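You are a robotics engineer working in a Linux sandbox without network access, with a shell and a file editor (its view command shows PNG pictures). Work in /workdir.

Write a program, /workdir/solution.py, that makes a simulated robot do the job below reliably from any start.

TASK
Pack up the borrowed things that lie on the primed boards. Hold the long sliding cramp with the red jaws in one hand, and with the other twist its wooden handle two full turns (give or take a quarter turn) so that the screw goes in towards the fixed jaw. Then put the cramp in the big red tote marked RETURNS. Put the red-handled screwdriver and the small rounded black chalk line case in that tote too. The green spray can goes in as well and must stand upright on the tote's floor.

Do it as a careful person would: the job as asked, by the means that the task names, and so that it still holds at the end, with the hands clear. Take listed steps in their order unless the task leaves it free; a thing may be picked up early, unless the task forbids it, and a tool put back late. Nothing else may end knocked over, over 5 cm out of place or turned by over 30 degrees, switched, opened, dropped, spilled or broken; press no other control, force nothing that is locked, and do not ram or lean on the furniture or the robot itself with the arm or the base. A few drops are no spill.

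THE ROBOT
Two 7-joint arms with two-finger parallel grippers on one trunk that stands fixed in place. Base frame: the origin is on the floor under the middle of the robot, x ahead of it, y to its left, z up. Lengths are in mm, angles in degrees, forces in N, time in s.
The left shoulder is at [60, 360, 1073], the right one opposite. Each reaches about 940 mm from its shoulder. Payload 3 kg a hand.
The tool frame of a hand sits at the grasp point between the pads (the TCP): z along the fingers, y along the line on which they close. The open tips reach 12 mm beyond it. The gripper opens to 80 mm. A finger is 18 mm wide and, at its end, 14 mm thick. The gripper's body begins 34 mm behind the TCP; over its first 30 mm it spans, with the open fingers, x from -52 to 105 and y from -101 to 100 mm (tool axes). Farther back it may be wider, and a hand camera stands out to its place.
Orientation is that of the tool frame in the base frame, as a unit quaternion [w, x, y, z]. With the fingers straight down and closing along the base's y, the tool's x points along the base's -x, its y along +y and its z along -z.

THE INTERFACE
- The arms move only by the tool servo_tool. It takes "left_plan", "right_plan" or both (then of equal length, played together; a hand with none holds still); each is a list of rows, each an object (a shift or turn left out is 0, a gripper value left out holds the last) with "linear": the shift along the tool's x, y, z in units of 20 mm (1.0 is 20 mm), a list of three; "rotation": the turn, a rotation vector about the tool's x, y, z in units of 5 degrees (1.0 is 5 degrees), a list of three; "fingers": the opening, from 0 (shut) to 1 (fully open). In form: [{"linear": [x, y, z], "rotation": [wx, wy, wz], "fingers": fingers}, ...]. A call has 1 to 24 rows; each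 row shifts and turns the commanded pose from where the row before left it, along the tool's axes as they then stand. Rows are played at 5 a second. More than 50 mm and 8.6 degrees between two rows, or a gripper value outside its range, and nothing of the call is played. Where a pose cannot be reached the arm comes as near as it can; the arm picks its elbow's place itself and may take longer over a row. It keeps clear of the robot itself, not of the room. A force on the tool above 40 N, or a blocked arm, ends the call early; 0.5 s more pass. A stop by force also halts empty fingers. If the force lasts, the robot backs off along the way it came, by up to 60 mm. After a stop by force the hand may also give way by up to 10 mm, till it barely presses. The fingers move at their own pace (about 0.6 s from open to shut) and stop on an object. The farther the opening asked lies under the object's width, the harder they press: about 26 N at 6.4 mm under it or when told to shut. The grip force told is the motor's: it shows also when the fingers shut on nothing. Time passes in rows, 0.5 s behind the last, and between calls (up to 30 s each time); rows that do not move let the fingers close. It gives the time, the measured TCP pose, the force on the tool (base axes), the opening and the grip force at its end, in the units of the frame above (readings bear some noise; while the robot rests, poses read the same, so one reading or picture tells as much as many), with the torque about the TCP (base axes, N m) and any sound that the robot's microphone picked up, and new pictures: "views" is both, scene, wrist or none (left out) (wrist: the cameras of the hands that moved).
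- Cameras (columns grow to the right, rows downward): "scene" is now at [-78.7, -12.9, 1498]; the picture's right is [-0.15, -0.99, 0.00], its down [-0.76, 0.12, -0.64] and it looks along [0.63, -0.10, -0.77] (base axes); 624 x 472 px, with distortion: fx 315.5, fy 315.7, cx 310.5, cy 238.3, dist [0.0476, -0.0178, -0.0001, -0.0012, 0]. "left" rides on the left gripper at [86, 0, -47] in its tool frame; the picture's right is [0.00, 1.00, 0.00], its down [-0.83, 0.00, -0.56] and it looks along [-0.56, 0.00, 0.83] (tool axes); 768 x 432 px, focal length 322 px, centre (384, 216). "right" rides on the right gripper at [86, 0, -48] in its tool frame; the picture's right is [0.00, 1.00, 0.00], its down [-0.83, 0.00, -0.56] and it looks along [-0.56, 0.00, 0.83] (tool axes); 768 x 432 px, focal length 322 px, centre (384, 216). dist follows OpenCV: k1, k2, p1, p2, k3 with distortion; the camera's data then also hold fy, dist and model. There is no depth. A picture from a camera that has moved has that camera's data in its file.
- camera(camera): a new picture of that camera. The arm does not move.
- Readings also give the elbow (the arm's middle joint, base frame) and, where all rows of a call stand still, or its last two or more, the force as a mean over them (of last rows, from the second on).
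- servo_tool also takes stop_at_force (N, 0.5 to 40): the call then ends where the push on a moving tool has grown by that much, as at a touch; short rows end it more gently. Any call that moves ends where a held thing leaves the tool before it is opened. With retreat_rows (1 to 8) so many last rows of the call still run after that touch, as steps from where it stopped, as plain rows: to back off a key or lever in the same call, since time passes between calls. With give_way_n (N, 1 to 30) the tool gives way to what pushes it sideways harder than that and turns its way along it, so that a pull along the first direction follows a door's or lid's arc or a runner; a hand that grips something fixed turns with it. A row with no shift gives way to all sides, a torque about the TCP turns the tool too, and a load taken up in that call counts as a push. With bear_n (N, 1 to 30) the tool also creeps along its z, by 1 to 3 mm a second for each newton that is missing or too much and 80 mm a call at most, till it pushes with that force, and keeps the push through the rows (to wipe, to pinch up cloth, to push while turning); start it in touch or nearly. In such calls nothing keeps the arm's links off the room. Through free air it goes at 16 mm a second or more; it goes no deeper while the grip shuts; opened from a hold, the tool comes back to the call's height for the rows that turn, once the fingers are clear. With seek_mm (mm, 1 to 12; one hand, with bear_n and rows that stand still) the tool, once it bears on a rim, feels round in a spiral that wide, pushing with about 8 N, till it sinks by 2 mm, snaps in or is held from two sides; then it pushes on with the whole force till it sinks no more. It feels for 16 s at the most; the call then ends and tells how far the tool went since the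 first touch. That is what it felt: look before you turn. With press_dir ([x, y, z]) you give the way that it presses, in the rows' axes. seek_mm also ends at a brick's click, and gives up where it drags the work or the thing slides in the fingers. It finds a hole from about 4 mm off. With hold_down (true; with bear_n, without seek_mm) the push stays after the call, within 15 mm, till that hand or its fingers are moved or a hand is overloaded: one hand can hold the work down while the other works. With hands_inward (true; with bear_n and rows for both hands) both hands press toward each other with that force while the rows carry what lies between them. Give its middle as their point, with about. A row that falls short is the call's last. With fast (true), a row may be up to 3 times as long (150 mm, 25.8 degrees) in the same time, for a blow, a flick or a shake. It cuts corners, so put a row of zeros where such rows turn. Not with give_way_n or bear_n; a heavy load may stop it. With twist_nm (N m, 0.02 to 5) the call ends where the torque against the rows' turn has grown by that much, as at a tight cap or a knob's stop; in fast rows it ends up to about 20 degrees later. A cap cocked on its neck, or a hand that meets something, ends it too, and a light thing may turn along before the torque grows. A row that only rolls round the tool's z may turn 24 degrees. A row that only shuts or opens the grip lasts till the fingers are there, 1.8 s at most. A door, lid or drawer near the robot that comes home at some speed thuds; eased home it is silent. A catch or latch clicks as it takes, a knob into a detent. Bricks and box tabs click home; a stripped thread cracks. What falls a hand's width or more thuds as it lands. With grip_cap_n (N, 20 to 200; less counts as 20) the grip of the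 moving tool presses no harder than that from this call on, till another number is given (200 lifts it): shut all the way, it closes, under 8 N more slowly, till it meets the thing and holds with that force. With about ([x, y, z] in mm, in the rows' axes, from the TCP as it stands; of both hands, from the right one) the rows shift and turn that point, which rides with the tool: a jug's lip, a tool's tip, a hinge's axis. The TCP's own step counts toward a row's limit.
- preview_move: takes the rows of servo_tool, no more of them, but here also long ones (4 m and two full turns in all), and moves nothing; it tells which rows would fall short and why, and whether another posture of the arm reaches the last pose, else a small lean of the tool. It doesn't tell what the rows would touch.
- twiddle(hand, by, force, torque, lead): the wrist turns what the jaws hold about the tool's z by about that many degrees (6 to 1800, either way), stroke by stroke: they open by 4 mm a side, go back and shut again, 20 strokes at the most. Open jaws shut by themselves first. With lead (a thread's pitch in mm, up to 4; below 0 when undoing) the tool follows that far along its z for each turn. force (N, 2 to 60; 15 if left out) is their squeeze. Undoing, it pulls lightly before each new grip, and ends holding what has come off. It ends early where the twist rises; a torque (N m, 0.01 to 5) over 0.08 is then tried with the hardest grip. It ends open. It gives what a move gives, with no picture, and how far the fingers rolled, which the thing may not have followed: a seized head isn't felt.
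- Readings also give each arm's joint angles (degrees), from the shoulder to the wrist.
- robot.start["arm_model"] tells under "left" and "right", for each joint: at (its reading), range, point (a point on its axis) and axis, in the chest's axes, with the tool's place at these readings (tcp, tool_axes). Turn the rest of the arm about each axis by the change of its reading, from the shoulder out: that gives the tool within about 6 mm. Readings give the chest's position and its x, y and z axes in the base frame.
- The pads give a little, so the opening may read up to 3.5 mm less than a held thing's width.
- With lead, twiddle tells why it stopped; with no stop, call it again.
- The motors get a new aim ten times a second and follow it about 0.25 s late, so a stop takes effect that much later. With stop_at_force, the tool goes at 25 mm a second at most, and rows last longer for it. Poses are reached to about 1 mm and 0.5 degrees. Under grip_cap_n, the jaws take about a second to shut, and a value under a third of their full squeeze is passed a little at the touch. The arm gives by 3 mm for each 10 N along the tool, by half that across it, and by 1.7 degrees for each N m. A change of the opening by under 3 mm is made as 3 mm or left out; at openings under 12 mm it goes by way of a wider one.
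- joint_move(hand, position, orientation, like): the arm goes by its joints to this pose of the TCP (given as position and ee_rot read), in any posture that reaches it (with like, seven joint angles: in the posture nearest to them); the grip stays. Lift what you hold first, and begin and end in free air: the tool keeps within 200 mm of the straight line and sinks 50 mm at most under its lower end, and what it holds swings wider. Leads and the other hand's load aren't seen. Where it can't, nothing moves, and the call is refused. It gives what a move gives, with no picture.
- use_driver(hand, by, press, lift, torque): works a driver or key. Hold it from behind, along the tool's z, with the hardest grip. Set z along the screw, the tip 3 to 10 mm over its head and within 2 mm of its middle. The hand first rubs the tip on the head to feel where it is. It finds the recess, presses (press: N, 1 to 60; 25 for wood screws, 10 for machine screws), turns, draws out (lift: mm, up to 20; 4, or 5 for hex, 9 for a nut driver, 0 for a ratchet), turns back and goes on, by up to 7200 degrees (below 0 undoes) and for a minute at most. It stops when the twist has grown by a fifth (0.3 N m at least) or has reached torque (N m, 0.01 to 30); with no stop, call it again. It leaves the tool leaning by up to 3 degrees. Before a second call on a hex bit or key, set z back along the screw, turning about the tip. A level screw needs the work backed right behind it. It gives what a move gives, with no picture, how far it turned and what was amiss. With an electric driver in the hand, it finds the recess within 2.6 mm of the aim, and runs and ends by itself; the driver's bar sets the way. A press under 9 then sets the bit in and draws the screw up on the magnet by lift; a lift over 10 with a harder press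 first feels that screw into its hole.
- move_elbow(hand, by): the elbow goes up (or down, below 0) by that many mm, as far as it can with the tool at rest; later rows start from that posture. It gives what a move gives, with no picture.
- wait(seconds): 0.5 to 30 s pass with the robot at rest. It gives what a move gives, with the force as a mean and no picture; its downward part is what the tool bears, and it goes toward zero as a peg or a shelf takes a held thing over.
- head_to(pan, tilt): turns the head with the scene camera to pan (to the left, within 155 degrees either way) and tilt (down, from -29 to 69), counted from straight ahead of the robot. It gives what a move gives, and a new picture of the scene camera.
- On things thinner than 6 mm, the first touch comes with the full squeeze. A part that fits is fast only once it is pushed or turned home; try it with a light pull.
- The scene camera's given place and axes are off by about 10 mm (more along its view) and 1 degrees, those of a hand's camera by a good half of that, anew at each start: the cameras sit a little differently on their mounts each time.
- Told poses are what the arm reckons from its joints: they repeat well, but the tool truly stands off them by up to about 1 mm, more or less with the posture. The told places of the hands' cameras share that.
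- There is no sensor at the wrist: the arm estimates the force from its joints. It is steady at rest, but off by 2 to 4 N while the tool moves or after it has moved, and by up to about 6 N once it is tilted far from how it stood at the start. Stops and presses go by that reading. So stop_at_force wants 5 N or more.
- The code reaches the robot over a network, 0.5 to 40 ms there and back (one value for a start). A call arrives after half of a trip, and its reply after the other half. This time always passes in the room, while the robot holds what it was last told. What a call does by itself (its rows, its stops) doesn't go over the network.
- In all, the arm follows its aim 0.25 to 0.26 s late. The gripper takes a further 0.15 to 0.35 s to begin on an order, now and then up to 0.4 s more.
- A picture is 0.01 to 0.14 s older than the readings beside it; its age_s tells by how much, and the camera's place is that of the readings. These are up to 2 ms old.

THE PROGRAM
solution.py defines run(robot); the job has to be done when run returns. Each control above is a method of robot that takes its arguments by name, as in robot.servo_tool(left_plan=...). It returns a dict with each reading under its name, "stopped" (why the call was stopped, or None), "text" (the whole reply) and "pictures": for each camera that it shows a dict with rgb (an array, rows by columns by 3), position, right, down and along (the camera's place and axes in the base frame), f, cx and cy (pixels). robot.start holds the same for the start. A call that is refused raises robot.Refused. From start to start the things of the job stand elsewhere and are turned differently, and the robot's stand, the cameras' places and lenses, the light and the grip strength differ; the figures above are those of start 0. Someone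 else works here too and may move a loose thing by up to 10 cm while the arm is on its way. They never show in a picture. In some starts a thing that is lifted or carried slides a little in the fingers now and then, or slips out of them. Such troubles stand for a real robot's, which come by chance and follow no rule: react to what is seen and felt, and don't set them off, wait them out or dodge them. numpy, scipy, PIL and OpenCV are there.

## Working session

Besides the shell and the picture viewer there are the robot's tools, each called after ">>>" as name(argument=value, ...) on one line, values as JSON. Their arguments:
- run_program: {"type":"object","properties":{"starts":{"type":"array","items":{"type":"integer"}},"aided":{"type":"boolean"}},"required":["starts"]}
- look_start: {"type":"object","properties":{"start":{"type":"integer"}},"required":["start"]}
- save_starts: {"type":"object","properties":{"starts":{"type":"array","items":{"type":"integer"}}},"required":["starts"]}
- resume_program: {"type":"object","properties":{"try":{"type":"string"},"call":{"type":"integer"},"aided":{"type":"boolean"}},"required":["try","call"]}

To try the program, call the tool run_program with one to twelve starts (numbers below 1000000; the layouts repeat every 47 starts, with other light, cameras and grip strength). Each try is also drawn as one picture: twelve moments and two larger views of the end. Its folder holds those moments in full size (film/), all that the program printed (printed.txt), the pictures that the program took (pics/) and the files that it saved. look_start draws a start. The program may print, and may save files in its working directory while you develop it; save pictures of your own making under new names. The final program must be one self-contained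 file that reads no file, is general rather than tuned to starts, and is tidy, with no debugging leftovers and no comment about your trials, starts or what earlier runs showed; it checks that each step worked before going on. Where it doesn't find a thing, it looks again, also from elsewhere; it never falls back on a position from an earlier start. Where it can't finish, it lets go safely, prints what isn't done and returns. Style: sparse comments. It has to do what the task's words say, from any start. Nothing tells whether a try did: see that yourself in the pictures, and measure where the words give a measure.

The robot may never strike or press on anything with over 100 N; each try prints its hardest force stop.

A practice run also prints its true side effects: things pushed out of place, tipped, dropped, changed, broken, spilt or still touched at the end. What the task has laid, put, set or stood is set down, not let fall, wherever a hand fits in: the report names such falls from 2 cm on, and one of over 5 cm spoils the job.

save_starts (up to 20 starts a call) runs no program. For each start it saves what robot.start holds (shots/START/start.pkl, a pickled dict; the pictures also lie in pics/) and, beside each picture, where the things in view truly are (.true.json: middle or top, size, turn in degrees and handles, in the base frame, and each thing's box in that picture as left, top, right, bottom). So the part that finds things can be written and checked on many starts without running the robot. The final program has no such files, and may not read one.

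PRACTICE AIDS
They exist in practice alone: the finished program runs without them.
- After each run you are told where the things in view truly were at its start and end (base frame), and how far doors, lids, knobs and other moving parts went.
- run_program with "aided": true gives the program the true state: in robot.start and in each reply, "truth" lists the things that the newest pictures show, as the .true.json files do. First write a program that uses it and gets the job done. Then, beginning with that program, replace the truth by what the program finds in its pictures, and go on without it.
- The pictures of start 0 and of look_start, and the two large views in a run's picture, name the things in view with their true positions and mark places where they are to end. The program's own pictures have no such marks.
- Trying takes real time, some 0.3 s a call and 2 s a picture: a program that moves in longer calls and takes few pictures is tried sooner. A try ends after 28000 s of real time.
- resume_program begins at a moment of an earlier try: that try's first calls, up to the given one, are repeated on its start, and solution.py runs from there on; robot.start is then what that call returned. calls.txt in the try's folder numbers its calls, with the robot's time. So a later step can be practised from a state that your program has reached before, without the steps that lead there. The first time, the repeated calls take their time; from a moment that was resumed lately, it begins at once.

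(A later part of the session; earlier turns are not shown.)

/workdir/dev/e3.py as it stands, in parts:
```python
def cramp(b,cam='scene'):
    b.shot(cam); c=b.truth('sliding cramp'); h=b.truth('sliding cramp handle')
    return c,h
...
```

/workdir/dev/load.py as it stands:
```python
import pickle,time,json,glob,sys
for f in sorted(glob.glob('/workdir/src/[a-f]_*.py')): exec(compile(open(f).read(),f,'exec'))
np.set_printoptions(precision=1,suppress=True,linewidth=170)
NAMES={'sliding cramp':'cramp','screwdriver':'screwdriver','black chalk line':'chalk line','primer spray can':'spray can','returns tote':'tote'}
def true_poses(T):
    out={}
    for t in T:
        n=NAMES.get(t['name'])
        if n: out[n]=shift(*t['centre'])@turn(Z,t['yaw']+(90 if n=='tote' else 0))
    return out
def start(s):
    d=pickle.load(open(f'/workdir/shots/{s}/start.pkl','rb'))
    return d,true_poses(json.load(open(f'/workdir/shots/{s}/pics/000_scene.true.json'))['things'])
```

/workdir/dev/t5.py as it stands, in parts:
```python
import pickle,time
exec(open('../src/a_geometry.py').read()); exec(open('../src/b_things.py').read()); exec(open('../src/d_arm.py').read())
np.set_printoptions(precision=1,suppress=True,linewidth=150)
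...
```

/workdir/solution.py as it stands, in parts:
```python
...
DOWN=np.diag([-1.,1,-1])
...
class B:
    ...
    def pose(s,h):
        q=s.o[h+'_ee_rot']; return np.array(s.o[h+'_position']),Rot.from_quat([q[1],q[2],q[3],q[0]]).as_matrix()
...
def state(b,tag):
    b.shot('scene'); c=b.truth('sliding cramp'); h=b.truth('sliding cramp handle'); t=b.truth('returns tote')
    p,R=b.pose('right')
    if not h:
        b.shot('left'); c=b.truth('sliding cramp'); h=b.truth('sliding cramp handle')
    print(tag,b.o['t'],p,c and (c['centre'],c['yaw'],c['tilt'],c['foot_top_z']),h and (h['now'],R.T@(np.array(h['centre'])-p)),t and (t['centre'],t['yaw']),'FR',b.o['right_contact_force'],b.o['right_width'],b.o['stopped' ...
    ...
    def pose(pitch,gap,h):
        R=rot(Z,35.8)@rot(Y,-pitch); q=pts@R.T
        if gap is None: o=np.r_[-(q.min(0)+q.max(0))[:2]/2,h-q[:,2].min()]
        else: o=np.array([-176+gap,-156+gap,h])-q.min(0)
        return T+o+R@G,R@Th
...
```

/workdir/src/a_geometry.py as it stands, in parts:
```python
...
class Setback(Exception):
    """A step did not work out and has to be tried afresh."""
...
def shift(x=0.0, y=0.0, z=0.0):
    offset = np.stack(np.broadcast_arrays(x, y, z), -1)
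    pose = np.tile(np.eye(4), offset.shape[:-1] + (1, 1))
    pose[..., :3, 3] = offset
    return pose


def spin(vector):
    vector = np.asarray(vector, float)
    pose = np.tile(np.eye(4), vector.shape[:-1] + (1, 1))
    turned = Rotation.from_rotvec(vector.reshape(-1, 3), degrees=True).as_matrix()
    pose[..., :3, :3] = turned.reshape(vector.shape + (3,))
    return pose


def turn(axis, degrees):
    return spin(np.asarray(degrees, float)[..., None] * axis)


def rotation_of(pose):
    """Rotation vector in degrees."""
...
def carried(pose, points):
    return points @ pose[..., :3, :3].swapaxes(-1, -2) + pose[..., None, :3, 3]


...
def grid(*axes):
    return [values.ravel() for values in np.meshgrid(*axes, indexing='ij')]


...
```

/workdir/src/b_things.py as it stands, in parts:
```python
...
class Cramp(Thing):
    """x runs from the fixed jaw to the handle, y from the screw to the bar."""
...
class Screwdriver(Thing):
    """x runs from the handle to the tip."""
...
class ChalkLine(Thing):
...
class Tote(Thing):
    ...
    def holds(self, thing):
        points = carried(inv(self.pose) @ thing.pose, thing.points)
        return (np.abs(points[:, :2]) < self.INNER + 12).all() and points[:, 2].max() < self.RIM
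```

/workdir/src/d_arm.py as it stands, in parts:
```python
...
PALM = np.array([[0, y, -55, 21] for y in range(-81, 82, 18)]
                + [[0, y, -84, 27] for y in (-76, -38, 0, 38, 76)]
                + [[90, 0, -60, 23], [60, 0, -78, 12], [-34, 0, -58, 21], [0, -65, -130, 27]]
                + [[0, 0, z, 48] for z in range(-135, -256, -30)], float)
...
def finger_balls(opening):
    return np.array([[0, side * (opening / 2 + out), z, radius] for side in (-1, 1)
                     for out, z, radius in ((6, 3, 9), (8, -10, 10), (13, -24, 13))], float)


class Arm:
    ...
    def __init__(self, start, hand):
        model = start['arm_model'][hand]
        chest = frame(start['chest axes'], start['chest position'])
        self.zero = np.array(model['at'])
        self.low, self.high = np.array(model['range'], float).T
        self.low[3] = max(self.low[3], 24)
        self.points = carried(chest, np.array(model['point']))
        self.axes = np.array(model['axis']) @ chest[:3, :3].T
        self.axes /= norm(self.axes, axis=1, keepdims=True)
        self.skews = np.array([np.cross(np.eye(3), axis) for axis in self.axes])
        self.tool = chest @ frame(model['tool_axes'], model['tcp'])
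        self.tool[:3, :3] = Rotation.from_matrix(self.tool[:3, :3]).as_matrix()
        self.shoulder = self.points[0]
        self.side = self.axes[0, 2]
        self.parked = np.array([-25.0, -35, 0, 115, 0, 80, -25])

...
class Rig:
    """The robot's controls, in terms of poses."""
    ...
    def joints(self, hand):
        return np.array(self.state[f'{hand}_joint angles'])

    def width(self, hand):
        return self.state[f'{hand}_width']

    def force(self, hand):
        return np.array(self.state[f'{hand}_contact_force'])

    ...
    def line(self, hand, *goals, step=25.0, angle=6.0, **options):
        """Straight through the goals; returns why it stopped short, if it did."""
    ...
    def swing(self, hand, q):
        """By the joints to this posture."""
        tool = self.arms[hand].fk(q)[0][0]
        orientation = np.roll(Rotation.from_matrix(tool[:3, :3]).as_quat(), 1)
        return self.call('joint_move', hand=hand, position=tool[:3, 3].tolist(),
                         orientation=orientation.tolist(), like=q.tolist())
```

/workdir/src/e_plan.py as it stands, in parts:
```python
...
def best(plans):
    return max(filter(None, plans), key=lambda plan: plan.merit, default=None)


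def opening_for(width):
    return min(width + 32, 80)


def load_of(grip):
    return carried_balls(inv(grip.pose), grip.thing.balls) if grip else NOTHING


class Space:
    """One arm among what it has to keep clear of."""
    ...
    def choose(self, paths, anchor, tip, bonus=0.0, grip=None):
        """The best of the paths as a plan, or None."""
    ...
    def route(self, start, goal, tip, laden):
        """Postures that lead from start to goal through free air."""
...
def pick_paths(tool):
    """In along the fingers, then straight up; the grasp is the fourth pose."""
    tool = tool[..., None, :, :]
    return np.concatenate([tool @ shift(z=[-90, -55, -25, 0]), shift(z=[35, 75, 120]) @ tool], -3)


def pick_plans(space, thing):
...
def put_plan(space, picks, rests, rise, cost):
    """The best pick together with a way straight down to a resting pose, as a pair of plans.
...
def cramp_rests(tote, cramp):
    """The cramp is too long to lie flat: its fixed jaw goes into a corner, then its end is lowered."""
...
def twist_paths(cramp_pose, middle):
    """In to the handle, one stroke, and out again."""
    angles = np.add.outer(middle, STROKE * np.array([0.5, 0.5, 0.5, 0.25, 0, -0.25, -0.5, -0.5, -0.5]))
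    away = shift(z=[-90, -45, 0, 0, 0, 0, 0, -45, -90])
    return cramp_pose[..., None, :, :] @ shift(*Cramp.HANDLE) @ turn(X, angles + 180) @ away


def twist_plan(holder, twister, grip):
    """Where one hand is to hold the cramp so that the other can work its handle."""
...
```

```bash
cd /workdir/src; python3 - <<'EOF'
s=open('d_arm.py').read()
s=s.replace("self.low[3] = max(self.low[3], 24)","self.low[[3, 5]] = 24, 20  # neither past full stretch nor folded onto the forearm")
open('d_arm.py','w').write(s)
EOF
cat > f_job.py <<'EOF'

# ---------------------------------------------------------------- the job

class Job:
    def __init__(self, robot):
        self.rig = Rig(robot)
        self.cramp, self.driver, self.chalk, self.can = Cramp(), Screwdriver(), ChalkLine(), Can()
        self.tote = Tote()
        self.items = [self.cramp, self.driver, self.chalk, self.can]
        self.eyes = Eyes(self.rig, self.tote, self.items)
        self.held = dict.fromkeys(HANDS)
        self.first_places = None
        self.turned = 0.0

    # -- moving about

    def follow_hands(self):
        for hand, grip in self.held.items():
            if grip:
                grip.thing.pose = self.rig.tool(hand) @ inv(grip.pose)

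    def space(self, hand, skip=None, other='now'):
        """other tells where to reckon with the other arm: 'now', 'parked' or None."""
        self.follow_hands()
        own = self.held[hand] and self.held[hand].thing
        boxes = [box for thing in self.items + [self.tote]
                 if thing.pose is not None and thing not in (skip, own) for box in thing.boxes()]
        balls = [[*(arm.shoulder - drop * Z), 95] for arm in self.rig.arms.values() for drop in (0, 110, 220)]
        if other:
            arm = self.rig.arms[OTHER[hand]]
            q = arm.parked if other == 'parked' else self.rig.joints(OTHER[hand])
            balls += list(arm.balls(q, np.vstack([PALM, finger_balls(self.rig.width(OTHER[hand]))])))
        return Space(self.rig.arms[hand], boxes, np.array(balls))

    def tip(self, hand):
        return np.vstack([finger_balls(self.rig.width(hand)), load_of(self.held[hand])])

    def travel(self, hand, goal):
        q = self.rig.joints(hand)
        if np.abs(goal - q).max() < 1:
            return
        for stop in self.space(hand).route(q, goal, self.tip(hand), bool(self.held[hand])):
            count = int((np.abs(stop - q) / (50, 40, 50, 50, 70, 70, 120)).max()) + 1
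            for posture in np.linspace(q, stop, count + 1)[1:]:
                stopped = self.rig.swing(hand, posture)
                self.check_hold(hand)
                if stopped:
                    raise Setback(f'the {hand} arm was stopped on its way')
            q = stop

    def park(self, hand):
        self.travel(hand, self.rig.arms[hand].parked)

    def check_hold(self, hand):
        grip = self.held[hand]
        if grip and self.rig.width(hand) < grip.width - 12:
            self.follow_hands()
            self.held[hand] = None
            raise Setback(f'the {grip.thing.name} slipped out of the fingers')

    def observe(self, *cameras):
        """Looks afresh; tells whether anything is no longer where it was."""
        self.follow_hands()
        return self.eyes.update(cameras, [grip.thing for grip in self.held.values() if grip])

    def look_at(self, hand, target, distance, lean=(0, 15, 30), bearing=range(0, 360, 30)):
        """Brings a hand's camera to where it sees the target from about that distance."""
        lean, bearing, roll = grid(lean, bearing, (-90, -45, 0, 45, 90))
        tools = (shift(*target) @ turn(Z, bearing) @ turn(Y, -lean) @ turn(Z, roll - bearing) @ turn(Y, 27)
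                 @ DOWN @ shift(-86, 0, 47) @ shift(*(-distance * turn(Y, -27)[:3, 2])))
        change = norm(rotation_of(inv(self.rig.tool(hand)) @ tools), axis=1)
        plan = self.space(hand).choose(tools[:, None], 0, self.tip(hand), -lean / 40 - change / 200)
        if plan:
            self.travel(hand, plan.q[0])
        return bool(plan)

    # -- taking and setting down

    def pick(self, hand, plan):
        rig, grip, thing = self.rig, plan.grip, plan.grip.thing
        self.park(OTHER[hand])
        rig.grip(hand, 80)
        self.travel(hand, plan.q[0])
        if self.observe(hand, 'scene'):
            raise Setback('something is no longer where it was')
        path = pick_paths(thing.pose @ grip.pose)
        rig.grip(hand, opening_for(grip.width))
        rig.line(hand, path[0], path[2], step=5, stop_at_force=8) or rig.line(hand, path[3], step=3, stop_at_force=8)
        arrived = norm(rig.tool(hand)[:3, 3] - path[3, :3, 3]) < 5
        if arrived:
            rig.grip(hand, 0)
        if not arrived or not -6 < rig.width(hand) - grip.width < 8:
            rig.grip(hand, opening_for(grip.width))
            rig.line(hand, path[0])
            raise Setback(f'the fingers did not get hold of the {thing.name}')
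        self.held[hand] = grip
        rig.line(hand, path[4], step=8)
        self.check_hold(hand)
        rig.line(hand, path[6], step=15)
        self.check_hold(hand)

    def release(self, hand, clear):
        """Opens a little and rises straight up by that much."""
        self.follow_hands()
        self.rig.grip(hand, self.held[hand].width + 14)
        self.held[hand] = None
        tool = self.rig.tool(hand)
        self.rig.line(hand, shift(z=30) @ tool, step=8)
        self.rig.line(hand, shift(z=clear) @ tool)

    def lower(self, hand, rest, clear):
        """Straight down until the held thing stands on what is below."""
        rig, name = self.rig, self.held[hand].thing.name
        (rig.line(hand, shift(z=clear) @ rest, shift(z=16) @ rest, step=5, stop_at_force=9)
         or rig.line(hand, shift(z=-4) @ rest, step=1.5, stop_at_force=6))
        self.check_hold(hand)
        height = rig.tool(hand)[2, 3] - rest[2, 3]
        if height > 16:
            rig.line(hand, shift(z=clear) @ rest)
            raise Setback(f'the {name} met something on its way down')
        self.release(hand, clear - height)

    def plan_to_tote(self, space, picks):
        thing, tote = picks[0].grip.thing, self.tote
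        x, y, yaw = rng.uniform(-1, 1, (3, 4000))
        rests = tote.pose @ shift(x * 150, y * 130, tote.FLOOR + thing.height) @ turn(Z, 180 * yaw)

        def cost(poses):
            return 100.0 * (np.abs((inv(tote.pose) @ poses)[:, :2, 3]) > tote.INNER).any(1)

        return put_plan(space, picks, rests, 235, cost)

    def plan_to_board(self, space, picks):
        """To a spot between those where the things first lay, near the arm that serves the tote."""
        thing = picks[0].grip.thing
        spots = rng.dirichlet(np.full(len(self.first_places), 0.4), 1500) @ self.first_places
        spots += 0.1 * (self.first_places.mean(0) - spots)
        rests = shift(*spots.T, BOARD + thing.height) @ turn(Z, rng.uniform(0, 360, len(spots)))
        shoulder = min((arm.shoulder[:2] for arm in self.rig.arms.values()),
                       key=lambda place: norm(place - self.tote.pose[:2, 3]))

        def cost(poses):
            place = poses[:, :2, 3]
            astray = norm(place[:, None] - spots[:300], axis=2).min(1)
            return (norm(place - shoulder, axis=1) - 620).clip(0) / 100 + (astray - 10).clip(0) / 5

        return put_plan(space, picks, rests, 110, cost)

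    def put(self, hand, planner, plan=None):
        """Sets the held thing down, planning anew if the place has changed meanwhile."""
        for _ in range(4):
            if not plan:
                found = planner(self.space(hand), [Plan(0, self.held[hand], None, None)])
                if not found:
                    break
                plan = found[1]
            self.travel(hand, plan.q[0])
            if not self.observe(hand, 'scene'):
                return self.lower(hand, plan.path[-1], plan.path[0, 2, 3] - plan.path[-1, 2, 3])
            plan = None
        raise Setback(f'there is no place for the {self.held[hand].thing.name}')

    def move(self, thing, to_tote=True):
        """Takes the thing to the tote or, where no arm reaches both, first to a nearer spot."""
        spaces = {hand: self.space(hand, thing, 'parked') for hand in HANDS}
        picks = {hand: pick_plans(spaces[hand], thing) for hand in HANDS}
        for planner in (self.plan_to_tote, self.plan_to_board)[not to_tote:]:
            options = [(hand, planner(spaces[hand], picks[hand])) for hand in HANDS if picks[hand]]
            options = [(hand, *plans) for hand, plans in options if plans]
            if options:
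                hand, pick, put = max(options, key=lambda option: option[2].merit)
                self.pick(hand, pick)
                self.put(hand, planner, put)
                return self.observe(hand)
        raise Setback(f'no arm reaches the {thing.name}')

    # -- the cramp

    def plan_cramp_to_tote(self, space, grip):
        paths = cramp_rests(self.tote, self.cramp) @ grip.pose
        return space.choose(paths, 4, finger_balls(grip.width + 14), grip=grip)

    def take_cramp(self):
        space = self.space('right', self.cramp, 'parked')
        options = [(pick, self.plan_cramp_to_tote(space, pick.grip)) for pick in pick_plans(space, self.cramp)]
        pick = best(pick._replace(merit=pick.merit + put.merit) for pick, put in options if put)
        if not pick:
            self.move(self.cramp, to_tote=False)
            raise Setback('the cramp had to be brought nearer first')
        self.pick('right', pick)

    def measure_cramp(self, path):
        """Finds how the cramp sits in the holding hand, from both ends of the other hand's stroke."""
        views = []
        for tool in (path[-1], path[0]):
            self.rig.line('left', *turning(self.rig.tool('left'), tool))
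            views.append(self.eyes.view('left'))
        self.follow_hands()
        self.eyes.fit_held(self.cramp, views)
        self.held['right'] = self.held['right']._replace(pose=inv(self.cramp.pose) @ self.rig.tool('right'))

    def twist(self):
        rig = self.rig
        plan = twist_plan(self.space('right', other=None), self.space('left', self.cramp, None), self.held['right'])
        if not plan:
            raise Setback('there is no room to work the handle')
        self.travel('right', plan.q[0])
        middles = np.arange(65, 116, 10)
        space = self.space('left', self.cramp)
        plan = space.choose(twist_paths(self.cramp.pose, middles), 4, finger_balls(80))
        if not plan:
            raise Setback('the left hand does not reach the handle')
        stroke = inv(self.cramp.pose) @ plan.path
        rig.grip('left', 80)
        self.travel('left', plan.q[-1])
        self.measure_cramp(plan.path)
        path = self.cramp.pose @ stroke
        rig.grip('left', 40)
        rig.line('left', path[0], path[2], step=5, stop_at_force=8)
        while self.turned < 720 - 10:
            rig.grip('left', 0)
            rig.line('left', path[6], angle=7.6)
            self.turned += STROKE
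            rig.grip('left', 40)
            if self.turned < 710:
                rig.line('left', path[2], angle=7.6)
        rig.line('left', path[-1])
        rig.grip('left', 80)
        self.measure_cramp(path)

    def lay_cramp(self):
        rig = self.rig
        self.park('left')
        for _ in range(4):
            plan = self.plan_cramp_to_tote(self.space('right'), self.held['right'])
            if not plan:
                break
            self.travel('right', plan.q[0])
            if self.observe('right', 'scene'):
                continue
            path = plan.path
            (rig.line('right', *path[:3], step=5, stop_at_force=10)
             or rig.line('right', *path[3:], step=2.5, angle=1, stop_at_force=12))
            self.check_hold('right')
            if rig.tool('right')[2, 3] > path[5, 2, 3] + 8:
                rig.line('right', path[2], path[0])
                continue
            self.release('right', 200)
            return self.observe('right')
        raise Setback('the cramp does not go into the tote')

    def pack_cramp(self):
        if not self.held['right']:
            self.take_cramp()
        if self.turned < 710:
            self.twist()
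        self.lay_cramp()

    # -- the whole

    def run(self):
        self.eyes.survey(self)
        self.first_places = np.array([thing.pose[:2, 3] for thing in self.items])
        for thing in self.items:
            for _ in range(6):
                try:
                    self.observe('scene')
                    if self.tote.holds(thing):
                        break
                    self.pack_cramp() if thing is self.cramp else self.move(thing)
                except Setback as setback:
                    print(setback)
        for hand in HANDS:
            self.park(hand)


def turning(start, goal):
    """Way points round the handle, 90 mm from it."""
    hub = start @ shift(z=90)
    vector = rotation_of(inv(start) @ goal)
    return [hub @ spin(vector * k) @ shift(z=-90) for k in (0.25, 0.5, 0.75)] + [goal]


def run(robot):
    Job(robot).run()
EOF
cat > ../dev/stub.py <<'EOF'

import pickle
NAMES={'sliding cramp':'cramp','screwdriver':'screwdriver','black chalk line':'chalk line','primer spray can':'spray can','returns tote':'tote'}
LOG=[]
class Eyes:
    def __init__(s,rig,tote,items): s.rig,s.tote,s.items=rig,tote,items; s.job=None; s.first=True
    def view(s,c):
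        s.rig.call('camera',camera=c); st=s.rig.state
        j=s.job; j.follow_hands()
        LOG.append(dict(cam=c,state={k:v for k,v in st.items() if k!='arm_model'},held={h:g and (g.thing.name,g.pose) for h,g in j.held.items()},poses={t.name:t.pose for t in s.items+[s.tote]},tag=s.tag))
        return st['truth']
    tag=''
    def update(s,cams,held):
        moved=False
        for c in cams:
            T=s.view(c); T=T['things'] if isinstance(T,dict) else T
            for t in T:
                th=next((x for x in s.items+[s.tote] if x.name==NAMES.get(t['name'])),None)
                if th is None or th in held: continue
                P=shift(*t['centre'])@turn(Z,t['yaw']+(90 if th is s.tote else 0))
                if th is s.items[0] and t['tilt']: P=P@turn(Y,-t['tilt'])
                if th.pose is not None and norm(P[:3,3]-th.pose[:3,3])>8: moved=True; print('moved',th.name,th.pose[:3,3].round(),t['centre'])
                th.pose=P
        return moved
    def fit_held(s,thing,views):
        for T in views:
            T=T['things'] if isinstance(T,dict) else T
            for t in T:
                if t['name']=='sliding cramp handle':
                    d=carried(inv(thing.pose),np.array([t['centre']]))[0]; print('handle',d.round(1),t['now'])
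    def survey(s,job):
        s.job=job; s.tag='first'; s.update(['scene','left','right'],[])
        s.tag='survey'
        mid=s.tote.pose[:3,3]*[1,1,0]+[-40,200,BOARD]
        for h in HANDS:
            job.park(OTHER[h])
            for b,off in ((-70,0),(0,0),(70,0)):
                lean,bearing,roll=grid((0,15,30),range(0,360,30),(b,))
                tools = (shift(*mid) @ turn(Z, bearing) @ turn(Y, -lean) @ turn(Z, roll - bearing) @ turn(Y, 27) @ DOWN @ shift(-86, 0, 47) @ shift(*(-520 * turn(Y, -27)[:3, 2])))
                plan = job.space(h).choose(tools[:, None], 0, job.tip(h), -lean / 40)
                if plan: job.travel(h,plan.q[0]); s.update([h],[])
                else: print('no view',h,b)
        s.tag=''
_call=Rig.call
def call(self,control,**a):
    r=_call(self,control,**a)
    if r: print(self.state['t'],control,str(r)[:110])
    if control=='joint_move':
        e=np.abs(self.joints(a['hand'])-a['like']).max()
        if e>3: print(self.state['t'],'posture off',round(e,1),np.round(a['like']),self.joints(a['hand']))
    return r
Rig.call=call
for _n in ('pick','lower','twist','lay_cramp'):
    def _w(f,n):
        def g(self,*a):
            print(self.rig.state['t'],n,a[0] if a else '',(a[1].grip.thing.name,round(a[1].merit,2),a[1].path[3,:3,2].round(2)) if n=='pick' else a[1][:3,3].round() if n=='lower' else ''); self.eyes.tag=n
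            r=f(self,*a); print('  done',self.rig.state['t'],[self.rig.width(h) for h in HANDS],self.rig.force('right')); self.eyes.tag='after '+n; return r
        return g
    setattr(Job,_n,_w(getattr(Job,_n),_n))
def run(robot):
    try: Job(robot).run()
    finally: pickle.dump((robot.start['arm_model'],LOG),open('log.pkl','wb'))
EOF
cat a_*.py b_*.py d_*.py e_*.py f_*.py ../dev/stub.py > ../solution.py
```

```text
(no output)
```

>>> run_program(starts=[0], aided=true)

```text
start 0: the program ran to its end; ended at 369 s after 242 calls; force stops 3, the hardest at 42 N; side effects: sliding cramp1 was dropped, not set down; sliding cramp was let fall 14 cm into its place; picture: runs/013_start0/film.png
truly, at the start (base frame, mm): sliding cramp middle [400.0, 233.0, 823.0], turned 172.0 degrees; sliding cramp handle middle [275.0, 278.0, 823.0], turned to 0.0 degrees (shut 0.0, open 2880.0); returns tote middle [680.0, -210.0, 912.0], turned -90.0 degrees; screwdriver middle [665.0, 155.0, 825.0], turned 102.0 degrees; black chalk line middle [839.0, 47.0, 834.0], turned 171.0 degrees; primer spray can middle [786.0, 210.0, 902.0], turned -129.0 degrees; tote top [680.0, -210.0, 816.0], turned -90.0 degrees
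truly, at the end (base frame, mm): sliding cramp middle [597.0, -31.0, 977.0], turned -73.0 degrees; sliding cramp handle middle [604.0, -136.0, 1052.0], turned to 728.8 degrees (shut 0.0, open 2880.0); returns tote middle [680.0, -212.0, 912.0], turned -91.0 degrees; screwdriver middle [670.0, 156.0, 824.0], turned 102.0 degrees; black chalk line middle [713.0, -241.0, 838.0], turned -53.0 degrees; primer spray can middle [616.0, -206.0, 906.0], turned -62.0 degrees; tote top [680.0, -212.0, 816.0], turned -91.0 degrees
truly, parts that move: sliding cramp handle turns from 0 (shut) to 2880 (open) degrees: 0 at the start, 0 to 728.9 on the way, 728.8 at the end; sliding cramp jaw slides from 0 (shut) to 205 (open) mm: 0 at the start, 0 to 2.3 on the way, 0.5 at the end; sliding cramp pad slides from 0 (shut) to 16 (open) mm: 0 at the start, 0 to 4 on the way, 4 at the end
nt_move stopped (left hand): the arm was blocked (forearm on something outside); the commanded pose is now the measure
212.8 posture off 5.9 [  62.   59.  -50.   84.   57.   31. -194.] [  58.5   53.4  -45.    84.5   50.9   29.3 -189.6]
the left arm was stopped on its way
212.8 pick left ('chalk line', np.float64(0.52), array([ 0.49, -0.08, -0.87]))
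217.2 posture off 6.3 [  43.   31.  -60.   56.   50.   32. -178.] [  40.    28.3  -54.2   56.1   43.9   31.4 -175.5]
218.3 posture off 5.0 [  51.   30.  -62.   68.   54.   26. -187.] [  49.2   28.1  -57.8   68.6   49.1   24.  -184.4]
219.9 joint_move stopped (left hand): the force on the tool passed its limit at 40 N (the readings are from after the stop); th
219.9 posture off 5.2 [  62.   59.  -50.   84.   57.   31. -194.] [  58.9   54.6  -46.4   84.    51.6   28.2 -191.5]
the left arm was stopped on its way
219.9 pick left ('chalk line', np.float64(0.96), array([ 0.26, -0.04, -0.97]))
225.0 posture off 3.2 [  47.   32.  -37.   70.   47.   28. -128.] [  44.9   31.3  -34.2   70.5   44.6   27.7 -126.8]
227.8 posture off 3.4 [ 40.  40. -39.  59.  42.  44. -70.] [ 38.   39.5 -35.5  59.5  38.9  43.5 -68.9]
  done 242.2 [56.7, 39.8] [ 1.  -0.4  1. ]
249.5 posture off 5.8 [  13.   -3.    8.  140.    1.   58. -179.] [  18.9   -3.1    2.4  139.8    0.8   58.2 -179.2]
moved cramp [615. -28. 973.] [595.0, -35.0, 977.0]
250.9 lower left [422. 219. 837.]
258.9 servo_tool stopped in row 14 (left hand): the force on the tool changed by as much as was asked; the commanded pose now l
  done 262.4 [56.7, 53.8] [ 1.9 -0.3  1.4]
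262.4 pick right ('chalk line', np.float64(1.99), array([ 0.,  0., -1.]))
  done 289.9 [39.8, 53.8] [ 0.6  1.7 -1.5]
296.9 lower right [ 713. -243.  841.]
309.9 servo_tool stopped in row 12 (right hand): the force on the tool changed by as much as was asked; the commanded pose now 
  done 314.6 [53.8, 53.8] [-0.3  0.6  0.6]
314.6 pick right ('spray can', np.float64(0.82), array([ 0.48,  0.6 , -0.64]))
328.5 posture off 3.1 [ 59.  48. -30.  73.  72.  25. -61.] [ 56.9  47.2 -27.3  73.5  69.4  24.3 -60.2]
  done 340.1 [52.5, 53.8] [ 0.1 -0.7 -0.2]
343.4 posture off 7.9 [ 23.  37. -33.  34.  62.  72. -50.] [ 20.   36.2 -24.7  32.7  56.   71.  -49.2]
346.9 lower right [ 612. -198.  983.]
360.1 servo_tool stopped in row 13 (right hand): the force on the tool changed by as much as was asked; the commanded pose now 
  done 364.6 [69.7, 53.8] [2.  1.3 3.2]
moved spray can [ 612. -198.  907.] [616.0, -206.0, 906.0]
```

```bash
cd /workdir/runs/013_start0; cut -c1-190 printed.txt | head -70; ls -l --time-style=full-iso pics | awk '{print $7,$9}' | grep png | sed -n '1,6p;$p'; ls pics/*.png | wc -l; ls -l --time-style=full-iso . film | cut -c30-; awk '{print $4}' calls.txt | sort | uniq -c
```

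```text
4.0 posture off 8.4 [19.  2. -0. 82. 17. 96. 55.] [11.   2.2  8.3 82.  16.3 96.7 55.5]
21.8 pick right ('cramp', np.float64(3.62), array([ 0.17, -0.02, -0.98]))
  done 44.6 [17.9, 80.1] [ 1.1  0.4 -6.4]
44.6 twist  
50.5 posture off 3.5 [ 55.   8.   9. 123. -41.  50. -89.] [ 51.5   8.4  13.  123.1 -41.6  50.  -88.3]
53.2 posture off 15.3 [  63.   -2.    3.  134.  -49.   49. -175.] [  48.1   -1.7   18.   134.   -47.9   49.3 -175.2]
handle [128.5 -28.7  -1.2] 0.0
handle [128.5 -28.7  -1.2] 0.0
handle [123.8 -28.4  -3.6] 728.8
handle [123.8 -28.4  -3.6] 728.8
  done 136.2 [17.9, 80.1] [-1.1 -0.3 -4.8]
136.2 lay_cramp  
146.3 joint_move stopped (right hand): the held thing left the tool; the commanded pose is now the measured one
146.3 posture off 17.0 [ 26.  24.   5.  71. -12.  91. -78.] [ 33.   20.3  11.3  81.8 -18.2  82.3 -94.6]
the cramp slipped out of the fingers
moved cramp [ 5.86e+02 -1.00e+00  1.15e+03] [609.0, -32.0, 975.0]
no arm reaches the cramp
no arm reaches the cramp
no arm reaches the cramp
no arm reaches the cramp
no arm reaches the cramp
146.3 pick right ('screwdriver', np.float64(2.0), array([ 0.,  0., -1.]))
151.4 joint_move stopped (right hand): the force on the tool passed its limit at 40 N (the readings are from after the stop); t
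151.4 posture off 3.7 [ 37.  53.   0.  61.  -0.  67. -65.] [ 35.4  49.6   2.5  61.1  -2.7  70.2 -67.9]
the right arm was stopped on its way
151.4 pick right ('screwdriver', np.float64(2.0), array([ 0.,  0., -1.]))
156.4 posture off 5.5 [ 36.  52.   1.  61.  -1.  68. -66.] [ 35.1  52.7   2.6  56.1  -1.9  73.2 -66.3]
157.3 joint_move stopped (right hand): the force on the tool passed its limit at 42 N (the readings are from after the stop); t
157.3 posture off 7.3 [ 37.  53.   0.  61.  -0.  67. -65.] [ 34.8  53.5   2.8  54.9  -1.7  73.8 -65.5]
the right arm was stopped on its way
157.3 pick right ('screwdriver', np.float64(1.95), array([ 0.,  0., -1.]))
162.3 posture off 3.9 [ 36.  53.   1.  59.  -1.  68. -65.] [ 34.7  53.4   2.9  55.6  -1.7  72.4 -65.1]
163.1 posture off 6.4 [ 37.  53.   0.  61.  -0.  67. -65.] [ 34.7  53.8   3.   55.   -1.7  72.9 -65.2]
165.9 servo_tool stopped in row 6 (right hand): the force on the tool changed by as much as was asked; the commanded pose now l
the fingers did not get hold of the screwdriver
167.3 pick right ('screwdriver', np.float64(1.73), array([ 0.,  0., -1.]))
175.8 servo_tool stopped in row 5 (right hand): the force on the tool changed by as much as was asked; the commanded pose now l
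the fingers did not get hold of the screwdriver
177.2 pick right ('screwdriver', np.float64(2.0), array([ 0.,  0., -1.]))
184.4 posture off 4.5 [ 40.  27.  -7.  69.  -1.  64. -73.] [ 36.9  26.9  -3.   68.8  -3.1  63.4 -71.8]
188.4 servo_tool stopped in row 5 (right hand): the force on the tool changed by as much as was asked; the commanded pose now l
the fingers did not get hold of the screwdriver
189.8 pick right ('screwdriver', np.float64(2.0), array([ 0.,  0., -1.]))
195.2 servo_tool stopped in row 4 (right hand): the force on the tool changed by as much as was asked; the commanded pose now l
the fingers did not get hold of the screwdriver
196.6 pick left ('chalk line', np.float64(0.38), array([ 0.49, -0.08, -0.87]))
209.8 posture off 6.9 [  46.    0.  -33.   81.   41.   41. -131.] [ 3.960e+01 -1.000e-01 -2.640e+01  8.160e+01  4.070e+01  4.000e+01
 -1.306e+02]
211.3 posture off 4.5 [  54.   29.  -42.   83.   49.   36. -162.] [  51.    27.9  -37.3   83.1   45.3   34.6 -160.7]
212.8 joint_move stopped (left hand): the arm was blocked (forearm on something outside); the commanded pose is now the measure
212.8 posture off 5.9 [  62.   59.  -50.   84.   57.   31. -194.] [  58.5   53.4  -45.    84.5   50.9   29.3 -189.6]
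the left arm was stopped on its way
212.8 pick left ('chalk line', np.float64(0.52), array([ 0.49, -0.08, -0.87]))
217.2 posture off 6.3 [  43.   31.  -60.   56.   50.   32. -178.] [  40.    28.3  -54.2   56.1   43.9   31.4 -175.5]
218.3 posture off 5.0 [  51.   30.  -62.   68.   54.   26. -187.] [  49.2   28.1  -57.8   68.6   49.1   24.  -184.4]
219.9 joint_move stopped (left hand): the force on the tool passed its limit at 40 N (the readings are from after the stop); th
219.9 posture off 5.2 [  62.   59.  -50.   84.   57.   31. -194.] [  58.9   54.6  -46.4   84.    51.6   28.2 -191.5]
the left arm was stopped on its way
219.9 pick left ('chalk line', np.float64(0.96), array([ 0.26, -0.04, -0.97]))
225.0 posture off 3.2 [  47.   32.  -37.   70.   47.   28. -128.] [  44.9   31.3  -34.2   70.5   44.6   27.7 -126.8]
227.8 posture off 3.4 [ 40.  40. -39.  59.  42.  44. -70.] [ 38.   39.5 -35.5  59.5  38.9  43.5 -68.9]
  done 242.2 [56.7, 39.8] [ 1.  -0.4  1. ]
249.5 posture off 5.8 [  13.   -3.    8.  140.    1.   58. -179.] [  18.9   -3.1    2.4  139.8    0.8   58.2 -179.2]
moved cramp [615. -28. 973.] [595.0, -35.0, 977.0]
250.9 lower left [422. 219. 837.]
258.9 servo_tool stopped in row 14 (left hand): the force on the tool changed by as much as was asked; the commanded pose now l
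  done 262.4 [56.7, 53.8] [ 1.9 -0.3  1.4]
262.4 pick right ('chalk line', np.float64(1.99), array([ 0.,  0., -1.]))
  done 289.9 [39.8, 53.8] [ 0.6  1.7 -1.5]
296.9 lower right [ 713. -243.  841.]
00:00:00.000000000 000_left.png
00:00:00.000000000 000_right.png
00:00:00.000000000 000_scene.png
00:00:00.000000000 001_scene.png
00:00:00.000000000 002_left.png
00:00:00.000000000 003_right.png
00:00:00.000000000 267_scene.png
62


5149 1970-01-01 00:00:00.000000000 +0000 calls.txt
4096 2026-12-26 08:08:33.672485204 +0000 film
7897 1970-01-01 00:00:00.000000000 +0000 film.png
0990 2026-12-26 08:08:10.152485204 +0000 log.pkl
4096 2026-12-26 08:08:02.685911518 +0000 pics
6017 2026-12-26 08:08:01.576485204 +0000 printed.txt
1693 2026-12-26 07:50:25.385509178 +0000 solution.py



96 1970-01-01 00:00:00.000000000 +0000 00_0s.png
33 1970-01-01 00:00:00.000000000 +0000 01_27s.png
08 1970-01-01 00:00:00.000000000 +0000 02_72s.png
85 1970-01-01 00:00:00.000000000 +0000 03_111s.png
95 1970-01-01 00:00:00.000000000 +0000 04_146s.png
77 1970-01-01 00:00:00.000000000 +0000 05_157s.png
49 1970-01-01 00:00:00.000000000 +0000 06_197s.png
08 1970-01-01 00:00:00.000000000 +0000 07_249s.png
64 1970-01-01 00:00:00.000000000 +0000 08_278s.png
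29 1970-01-01 00:00:00.000000000 +0000 09_315s.png
48 1970-01-01 00:00:00.000000000 +0000 10_347s.png
23 1970-01-01 00:00:00.000000000 +0000 11_369s.png
     59 camera
     74 joint_move
    109 servo_tool
```

View /workdir/runs/013_start0/film.png

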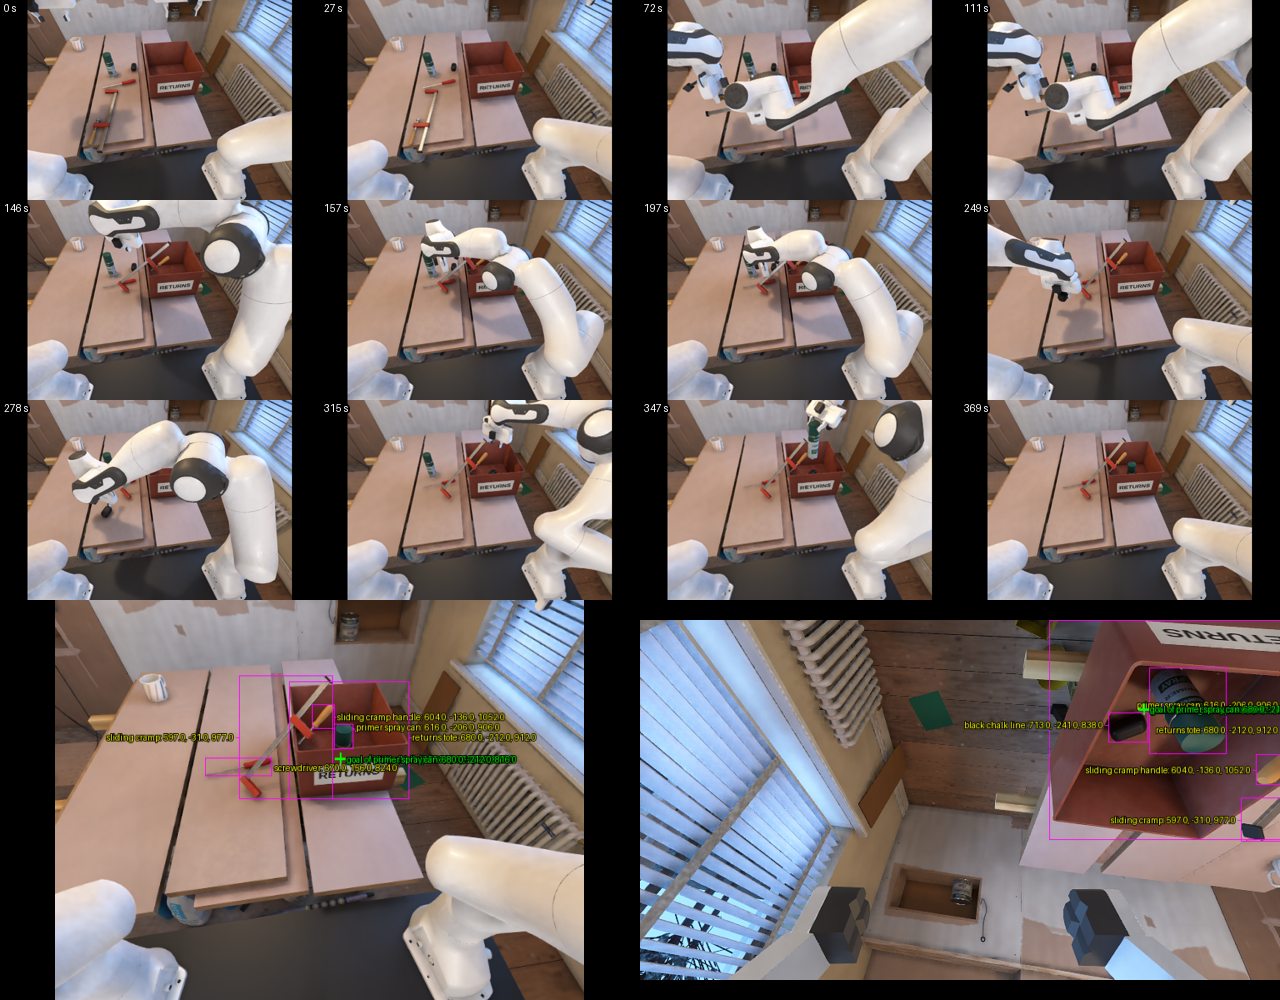

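```bash
cd /workdir/runs/013_start0; awk '$2>128 && $2<148' calls.txt; ls pics/*.png | sed 's/pics.//' | tr '\n' ' '; cd /workdir; cat > dev/lg.py <<'EOF'
exec(open('/workdir/dev/load.py').read())
def getlog(run):
    am,L=pickle.load(open(glob.glob(f'/workdir/runs/{run}*/log.pkl')[0],'rb')); return am,L
def sheet(ims,name,cols=3,k=1):
    ims=[cv2.resize(i,None,fx=k,fy=k,interpolation=cv2.INTER_AREA if k<1 else cv2.INTER_CUBIC) for i in ims]
    H=max(i.shape[0] for i in ims); W=max(i.shape[1] for i in ims); rows=-(-len(ims)//cols)
    o=np.zeros((rows*H,cols*W,3),np.uint8)
    for n,i in enumerate(ims): o[n//cols*H:n//cols*H+i.shape[0],n%cols*W:n%cols*W+i.shape[1]]=i
    cv2.imwrite(f'/workdir/pics/{name}.png',o[...,::-1])
EOF
cat > dev/t7.py <<'EOF'
exec(open('/workdir/dev/lg.py').read())
am,L=getlog('013')
print([(i,l['cam'][0],l['tag'],l['state']['t']) for i,l in enumerate(L)])
sheet([l['state']['pictures'][l['cam']]['rgb'] for l in L[3:18] if l['cam']!='scene'],'a',3,0.8)
EOF
python3 dev/t7.py
```

```text
77 128.6 s servo_tool
78 129.8 s servo_tool
79 131.2 s servo_tool
80 132.4 s servo_tool
81 132.5 s camera
82 136.2 s servo_tool
83 136.2 s camera
84 137.7 s joint_move
85 139.2 s joint_move
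86 140.6 s joint_move
87 144.8 s joint_move
88 146.3 s joint_move
89 146.3 s camera
90 146.3 s camera
91 146.4 s camera
92 146.4 s camera
93 146.4 s camera
94 146.5 s camera
000_left.png 000_right.png 000_scene.png 001_scene.png 002_left.png 003_right.png 008_right.png 010_right.png 012_right.png 018_left.png 021_left.png 023_left.png 024_scene.png 033_right.png 034_scene.png 050_left.png 053_left.png 100_left.png 103_left.png 110_scene.png 111_scene.png 112_scene.png 113_scene.png 114_scene.png 115_scene.png 118_scene.png 123_scene.png 128_right.png 129_scene.png 134_scene.png 139_right.png 140_scene.png 145_scene.png 150_right.png 151_scene.png 156_scene.png 158_right.png 159_scene.png 164_scene.png 174_scene.png 179_scene.png 184_left.png 185_scene.png 196_left.png 197_scene.png 199_left.png 200_scene.png 206_left.png 207_scene.png 215_right.png 216_scene.png 228_right.png 229_scene.png 237_right.png 238_scene.png 239_scene.png 246_right.png 247_scene.png 258_right.png 259_scene.png 266_right.png 267_scene.png [(0, 's', 'first', 0.0), (1, 'l', 'first', 0.0), (2, 'r', 'first', 0.0), (3, 'r', 'survey', 5.5), (4, 'r', 'survey', 7.5), (5, 'r', 'survey', 9.9), (6, 'l', 'survey', 16.4), (7, 'l', 'survey', 19.4), (8, 'l', 'survey', 21.8), (9, 's', '', 21.8), (10, 'r', 'pick', 33.1), (11, 's', 'pick', 33.1), (12, 'l', 'twist', 57.2), (13, 'l', 'twist', 60.9), (14, 'l', 'twist', 132.4), (15, 'l', 'twist', 136.2), (16, 's', 'lay_cramp', 146.3), (17, 's', 'lay_cramp', 146.3), (18, 's', 'lay_cramp', 146.3), (19, 's', 'lay_cramp', 146.3), (20, 's', 'lay_cramp', 146.3), (21, 's', 'lay_cramp', 146.3), (22, 's', 'pick', 151.4), (23, 's', 'pick', 157.3), (24, 'r', 'pick', 163.1), (25, 's', 'pick', 163.1), (26, 's', 'pick', 167.3), (27, 'r', 'pick', 173.1), (28, 's', 'pick', 173.1), (29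, 's', 'pick', 177.2), (30, 'r', 'pick', 185.9), (31, 's', 'pick', 185.9), (32, 's', 'pick', 189.8), (33, 'r', 'pick', 192.7), (34, 's', 'pick', 192.7), (35, 's', 'pick', 196.6), (36, 's', 'pick', 212.8), (37, 's', 'pick', 219.9), (38, 'l', 'pick', 230.3), (39, 's', 'pick', 230.3), (40, 'l', 'after pick', 249.5), (41, 's', 'after pick', 249.5), (42, 'l', 'after pick', 250.9), (43, 's', 'after pick', 250.9), (44, 'l', 'after lower', 262.4), (45, 's', 'after lower', 262.4), (46, 'r', 'pick', 277.6), (47, 's', 'pick', 277.6), (48, 'r', 'after pick', 296.9), (49, 's', 'after pick', 296.9), (50, 'r', 'after lower', 314.6), (51, 's', 'after lower', 314.6), (52, 's', 'after lower', 314.6), (53, 'r', 'pick', 328.5), (54, 's', 'pick', 328.5), (55, 'r', 'after pick', 346.9), (56, 's', 'after pick', 346.9), (57, 'r', 'after lower', 364.6), (58, 's', 'after lower', 364.6)]
```

View /workdir/pics/a.png

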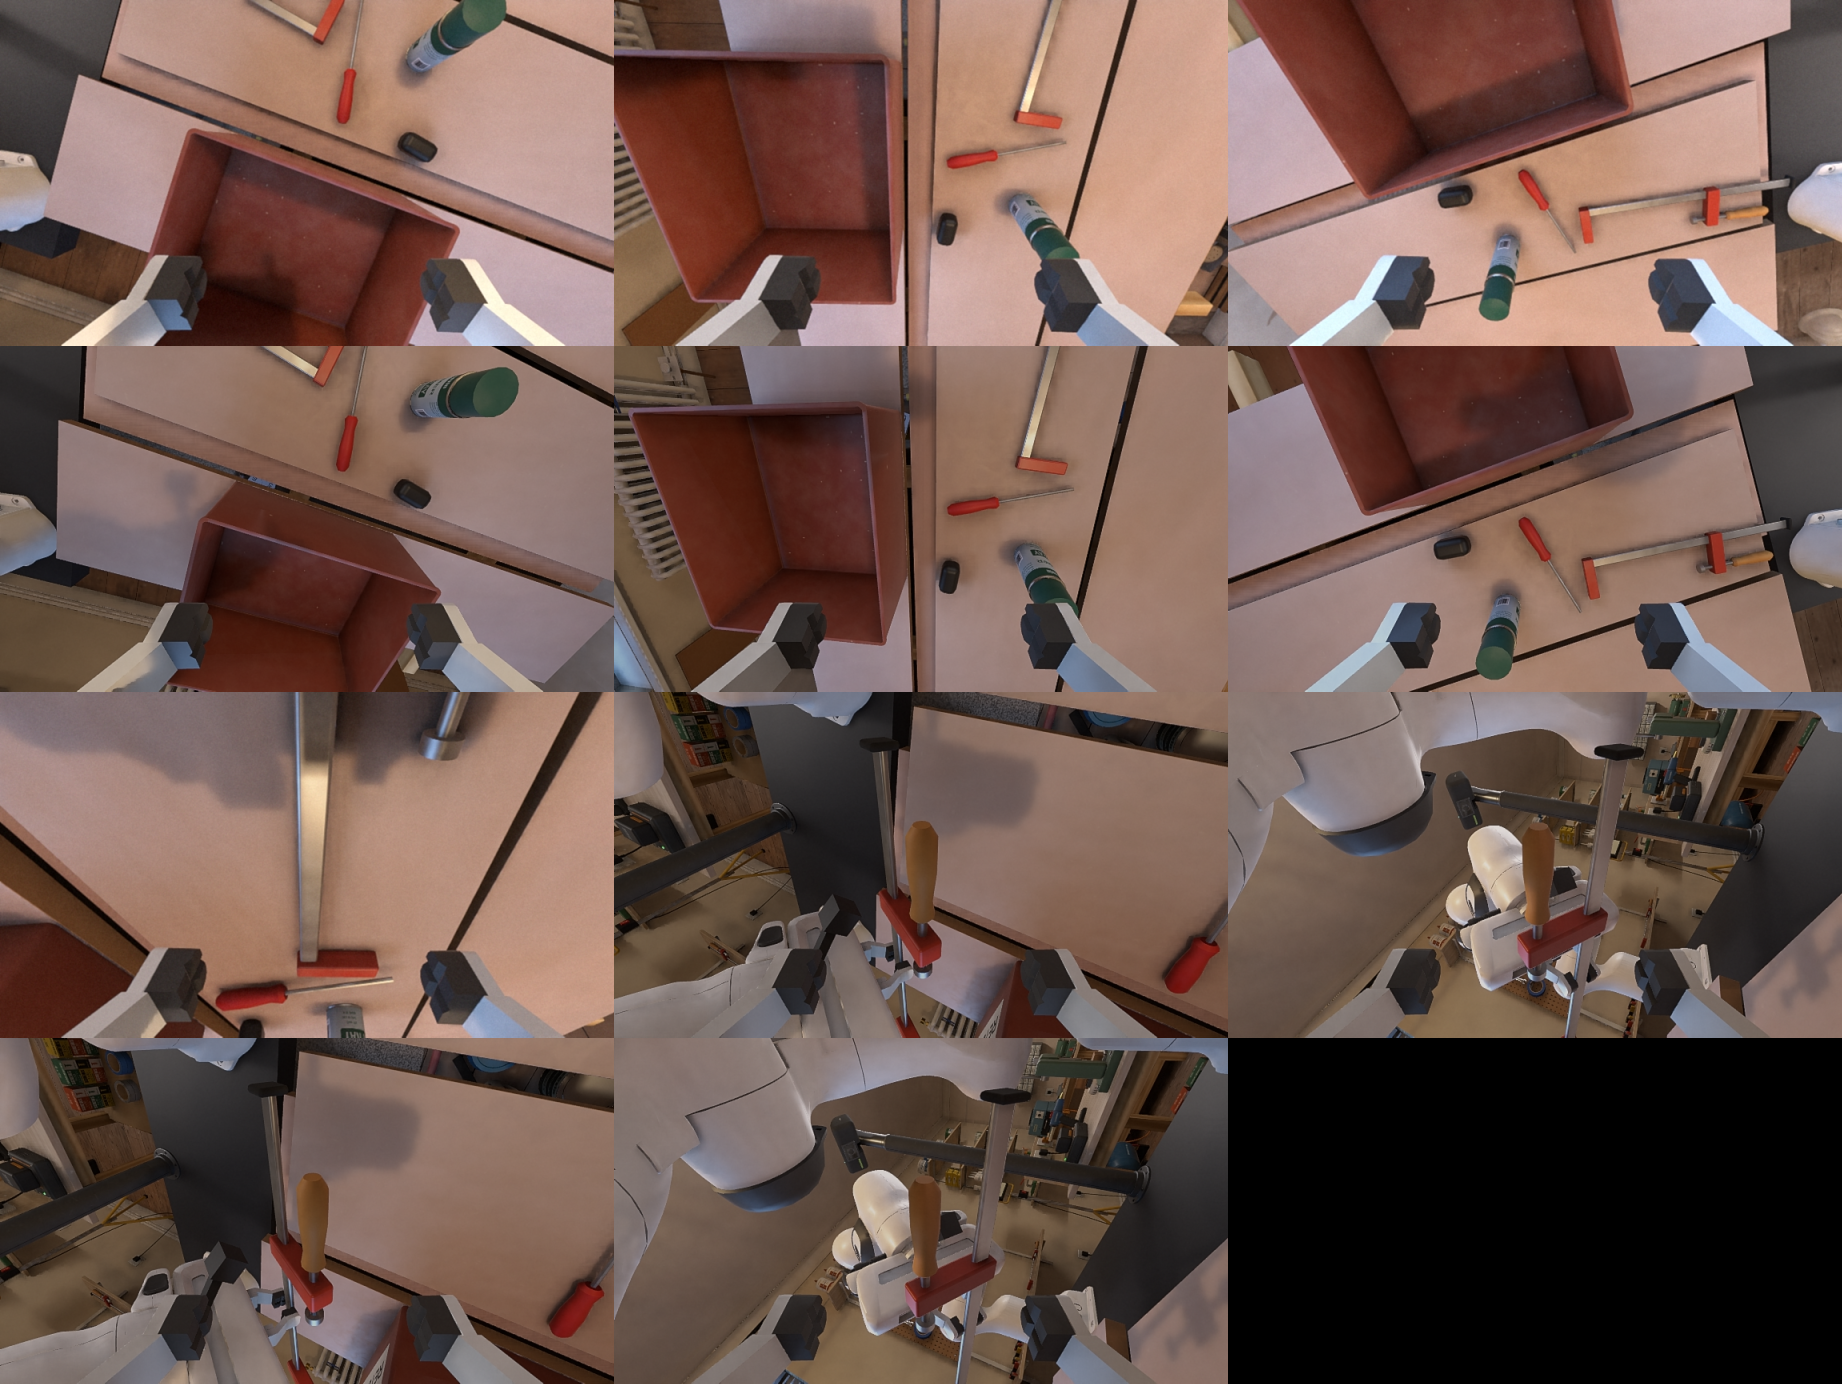

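```bash
cd /workdir/src; cat > ../dev/x1.py <<'EOF'
import time
np.set_printoptions(precision=1,suppress=True,linewidth=170)
def st(rig,tag):
    t=time.time(); rig.call('camera',camera='scene'); T=rig.state['truth']; T=T['things'] if isinstance(T,dict) else T
    tool=rig.tool('right'); o=[]
    for x in T:
        if x['name'] in('sliding cramp','sliding cramp handle'): o.append((carried(inv(tool),np.array([x['centre']]))[0],'axis' in x and 100*tool[:3,:3].T@x['axis']))
    print(tag,rig.state['t'],tool[:3,3],tool[:3,2]*100,rig.joints('right'),rig.width('right'),o,'pic %.1f'%(time.time()-t))
class R2(Rig):
    def __init__(s,robot): s.robot,s.state=robot,dict(robot.start)
def run(robot):
    rig=R2(robot); st(rig,'start')
    rig.arms={'right':Arm(START,'right')}
    q0=rig.joints('right'); q1=np.array([26,24,5,71,-12,91,-78.])
    for k in (0.33,0.66,1):
        t=time.time(); s=rig.line('right',rig.arms['right'].fk(q0+(q1-q0)*k)[0][0]); print(s,'real %.1f'%(time.time()-t)); st(rig,k)
    for k in (0,1,0,1):
        t=time.time(); s=rig.swing('right',q0+(q1-q0)*k); print(s,'real %.1f'%(time.time()-t)); st(rig,k)
        if s: break
EOF
python3 - <<'EOF'
import pickle
d=pickle.load(open('/workdir/shots/0/start.pkl','rb'))
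open('/workdir/dev/START.py','w').write('START='+repr({k:d[k] for k in ('arm_model','chest axes','chest position')})+'\n')
EOF
cat a_*.py b_*.py d_*.py ../dev/START.py ../dev/x1.py > ../solution.py
```

```text
(no output)
```

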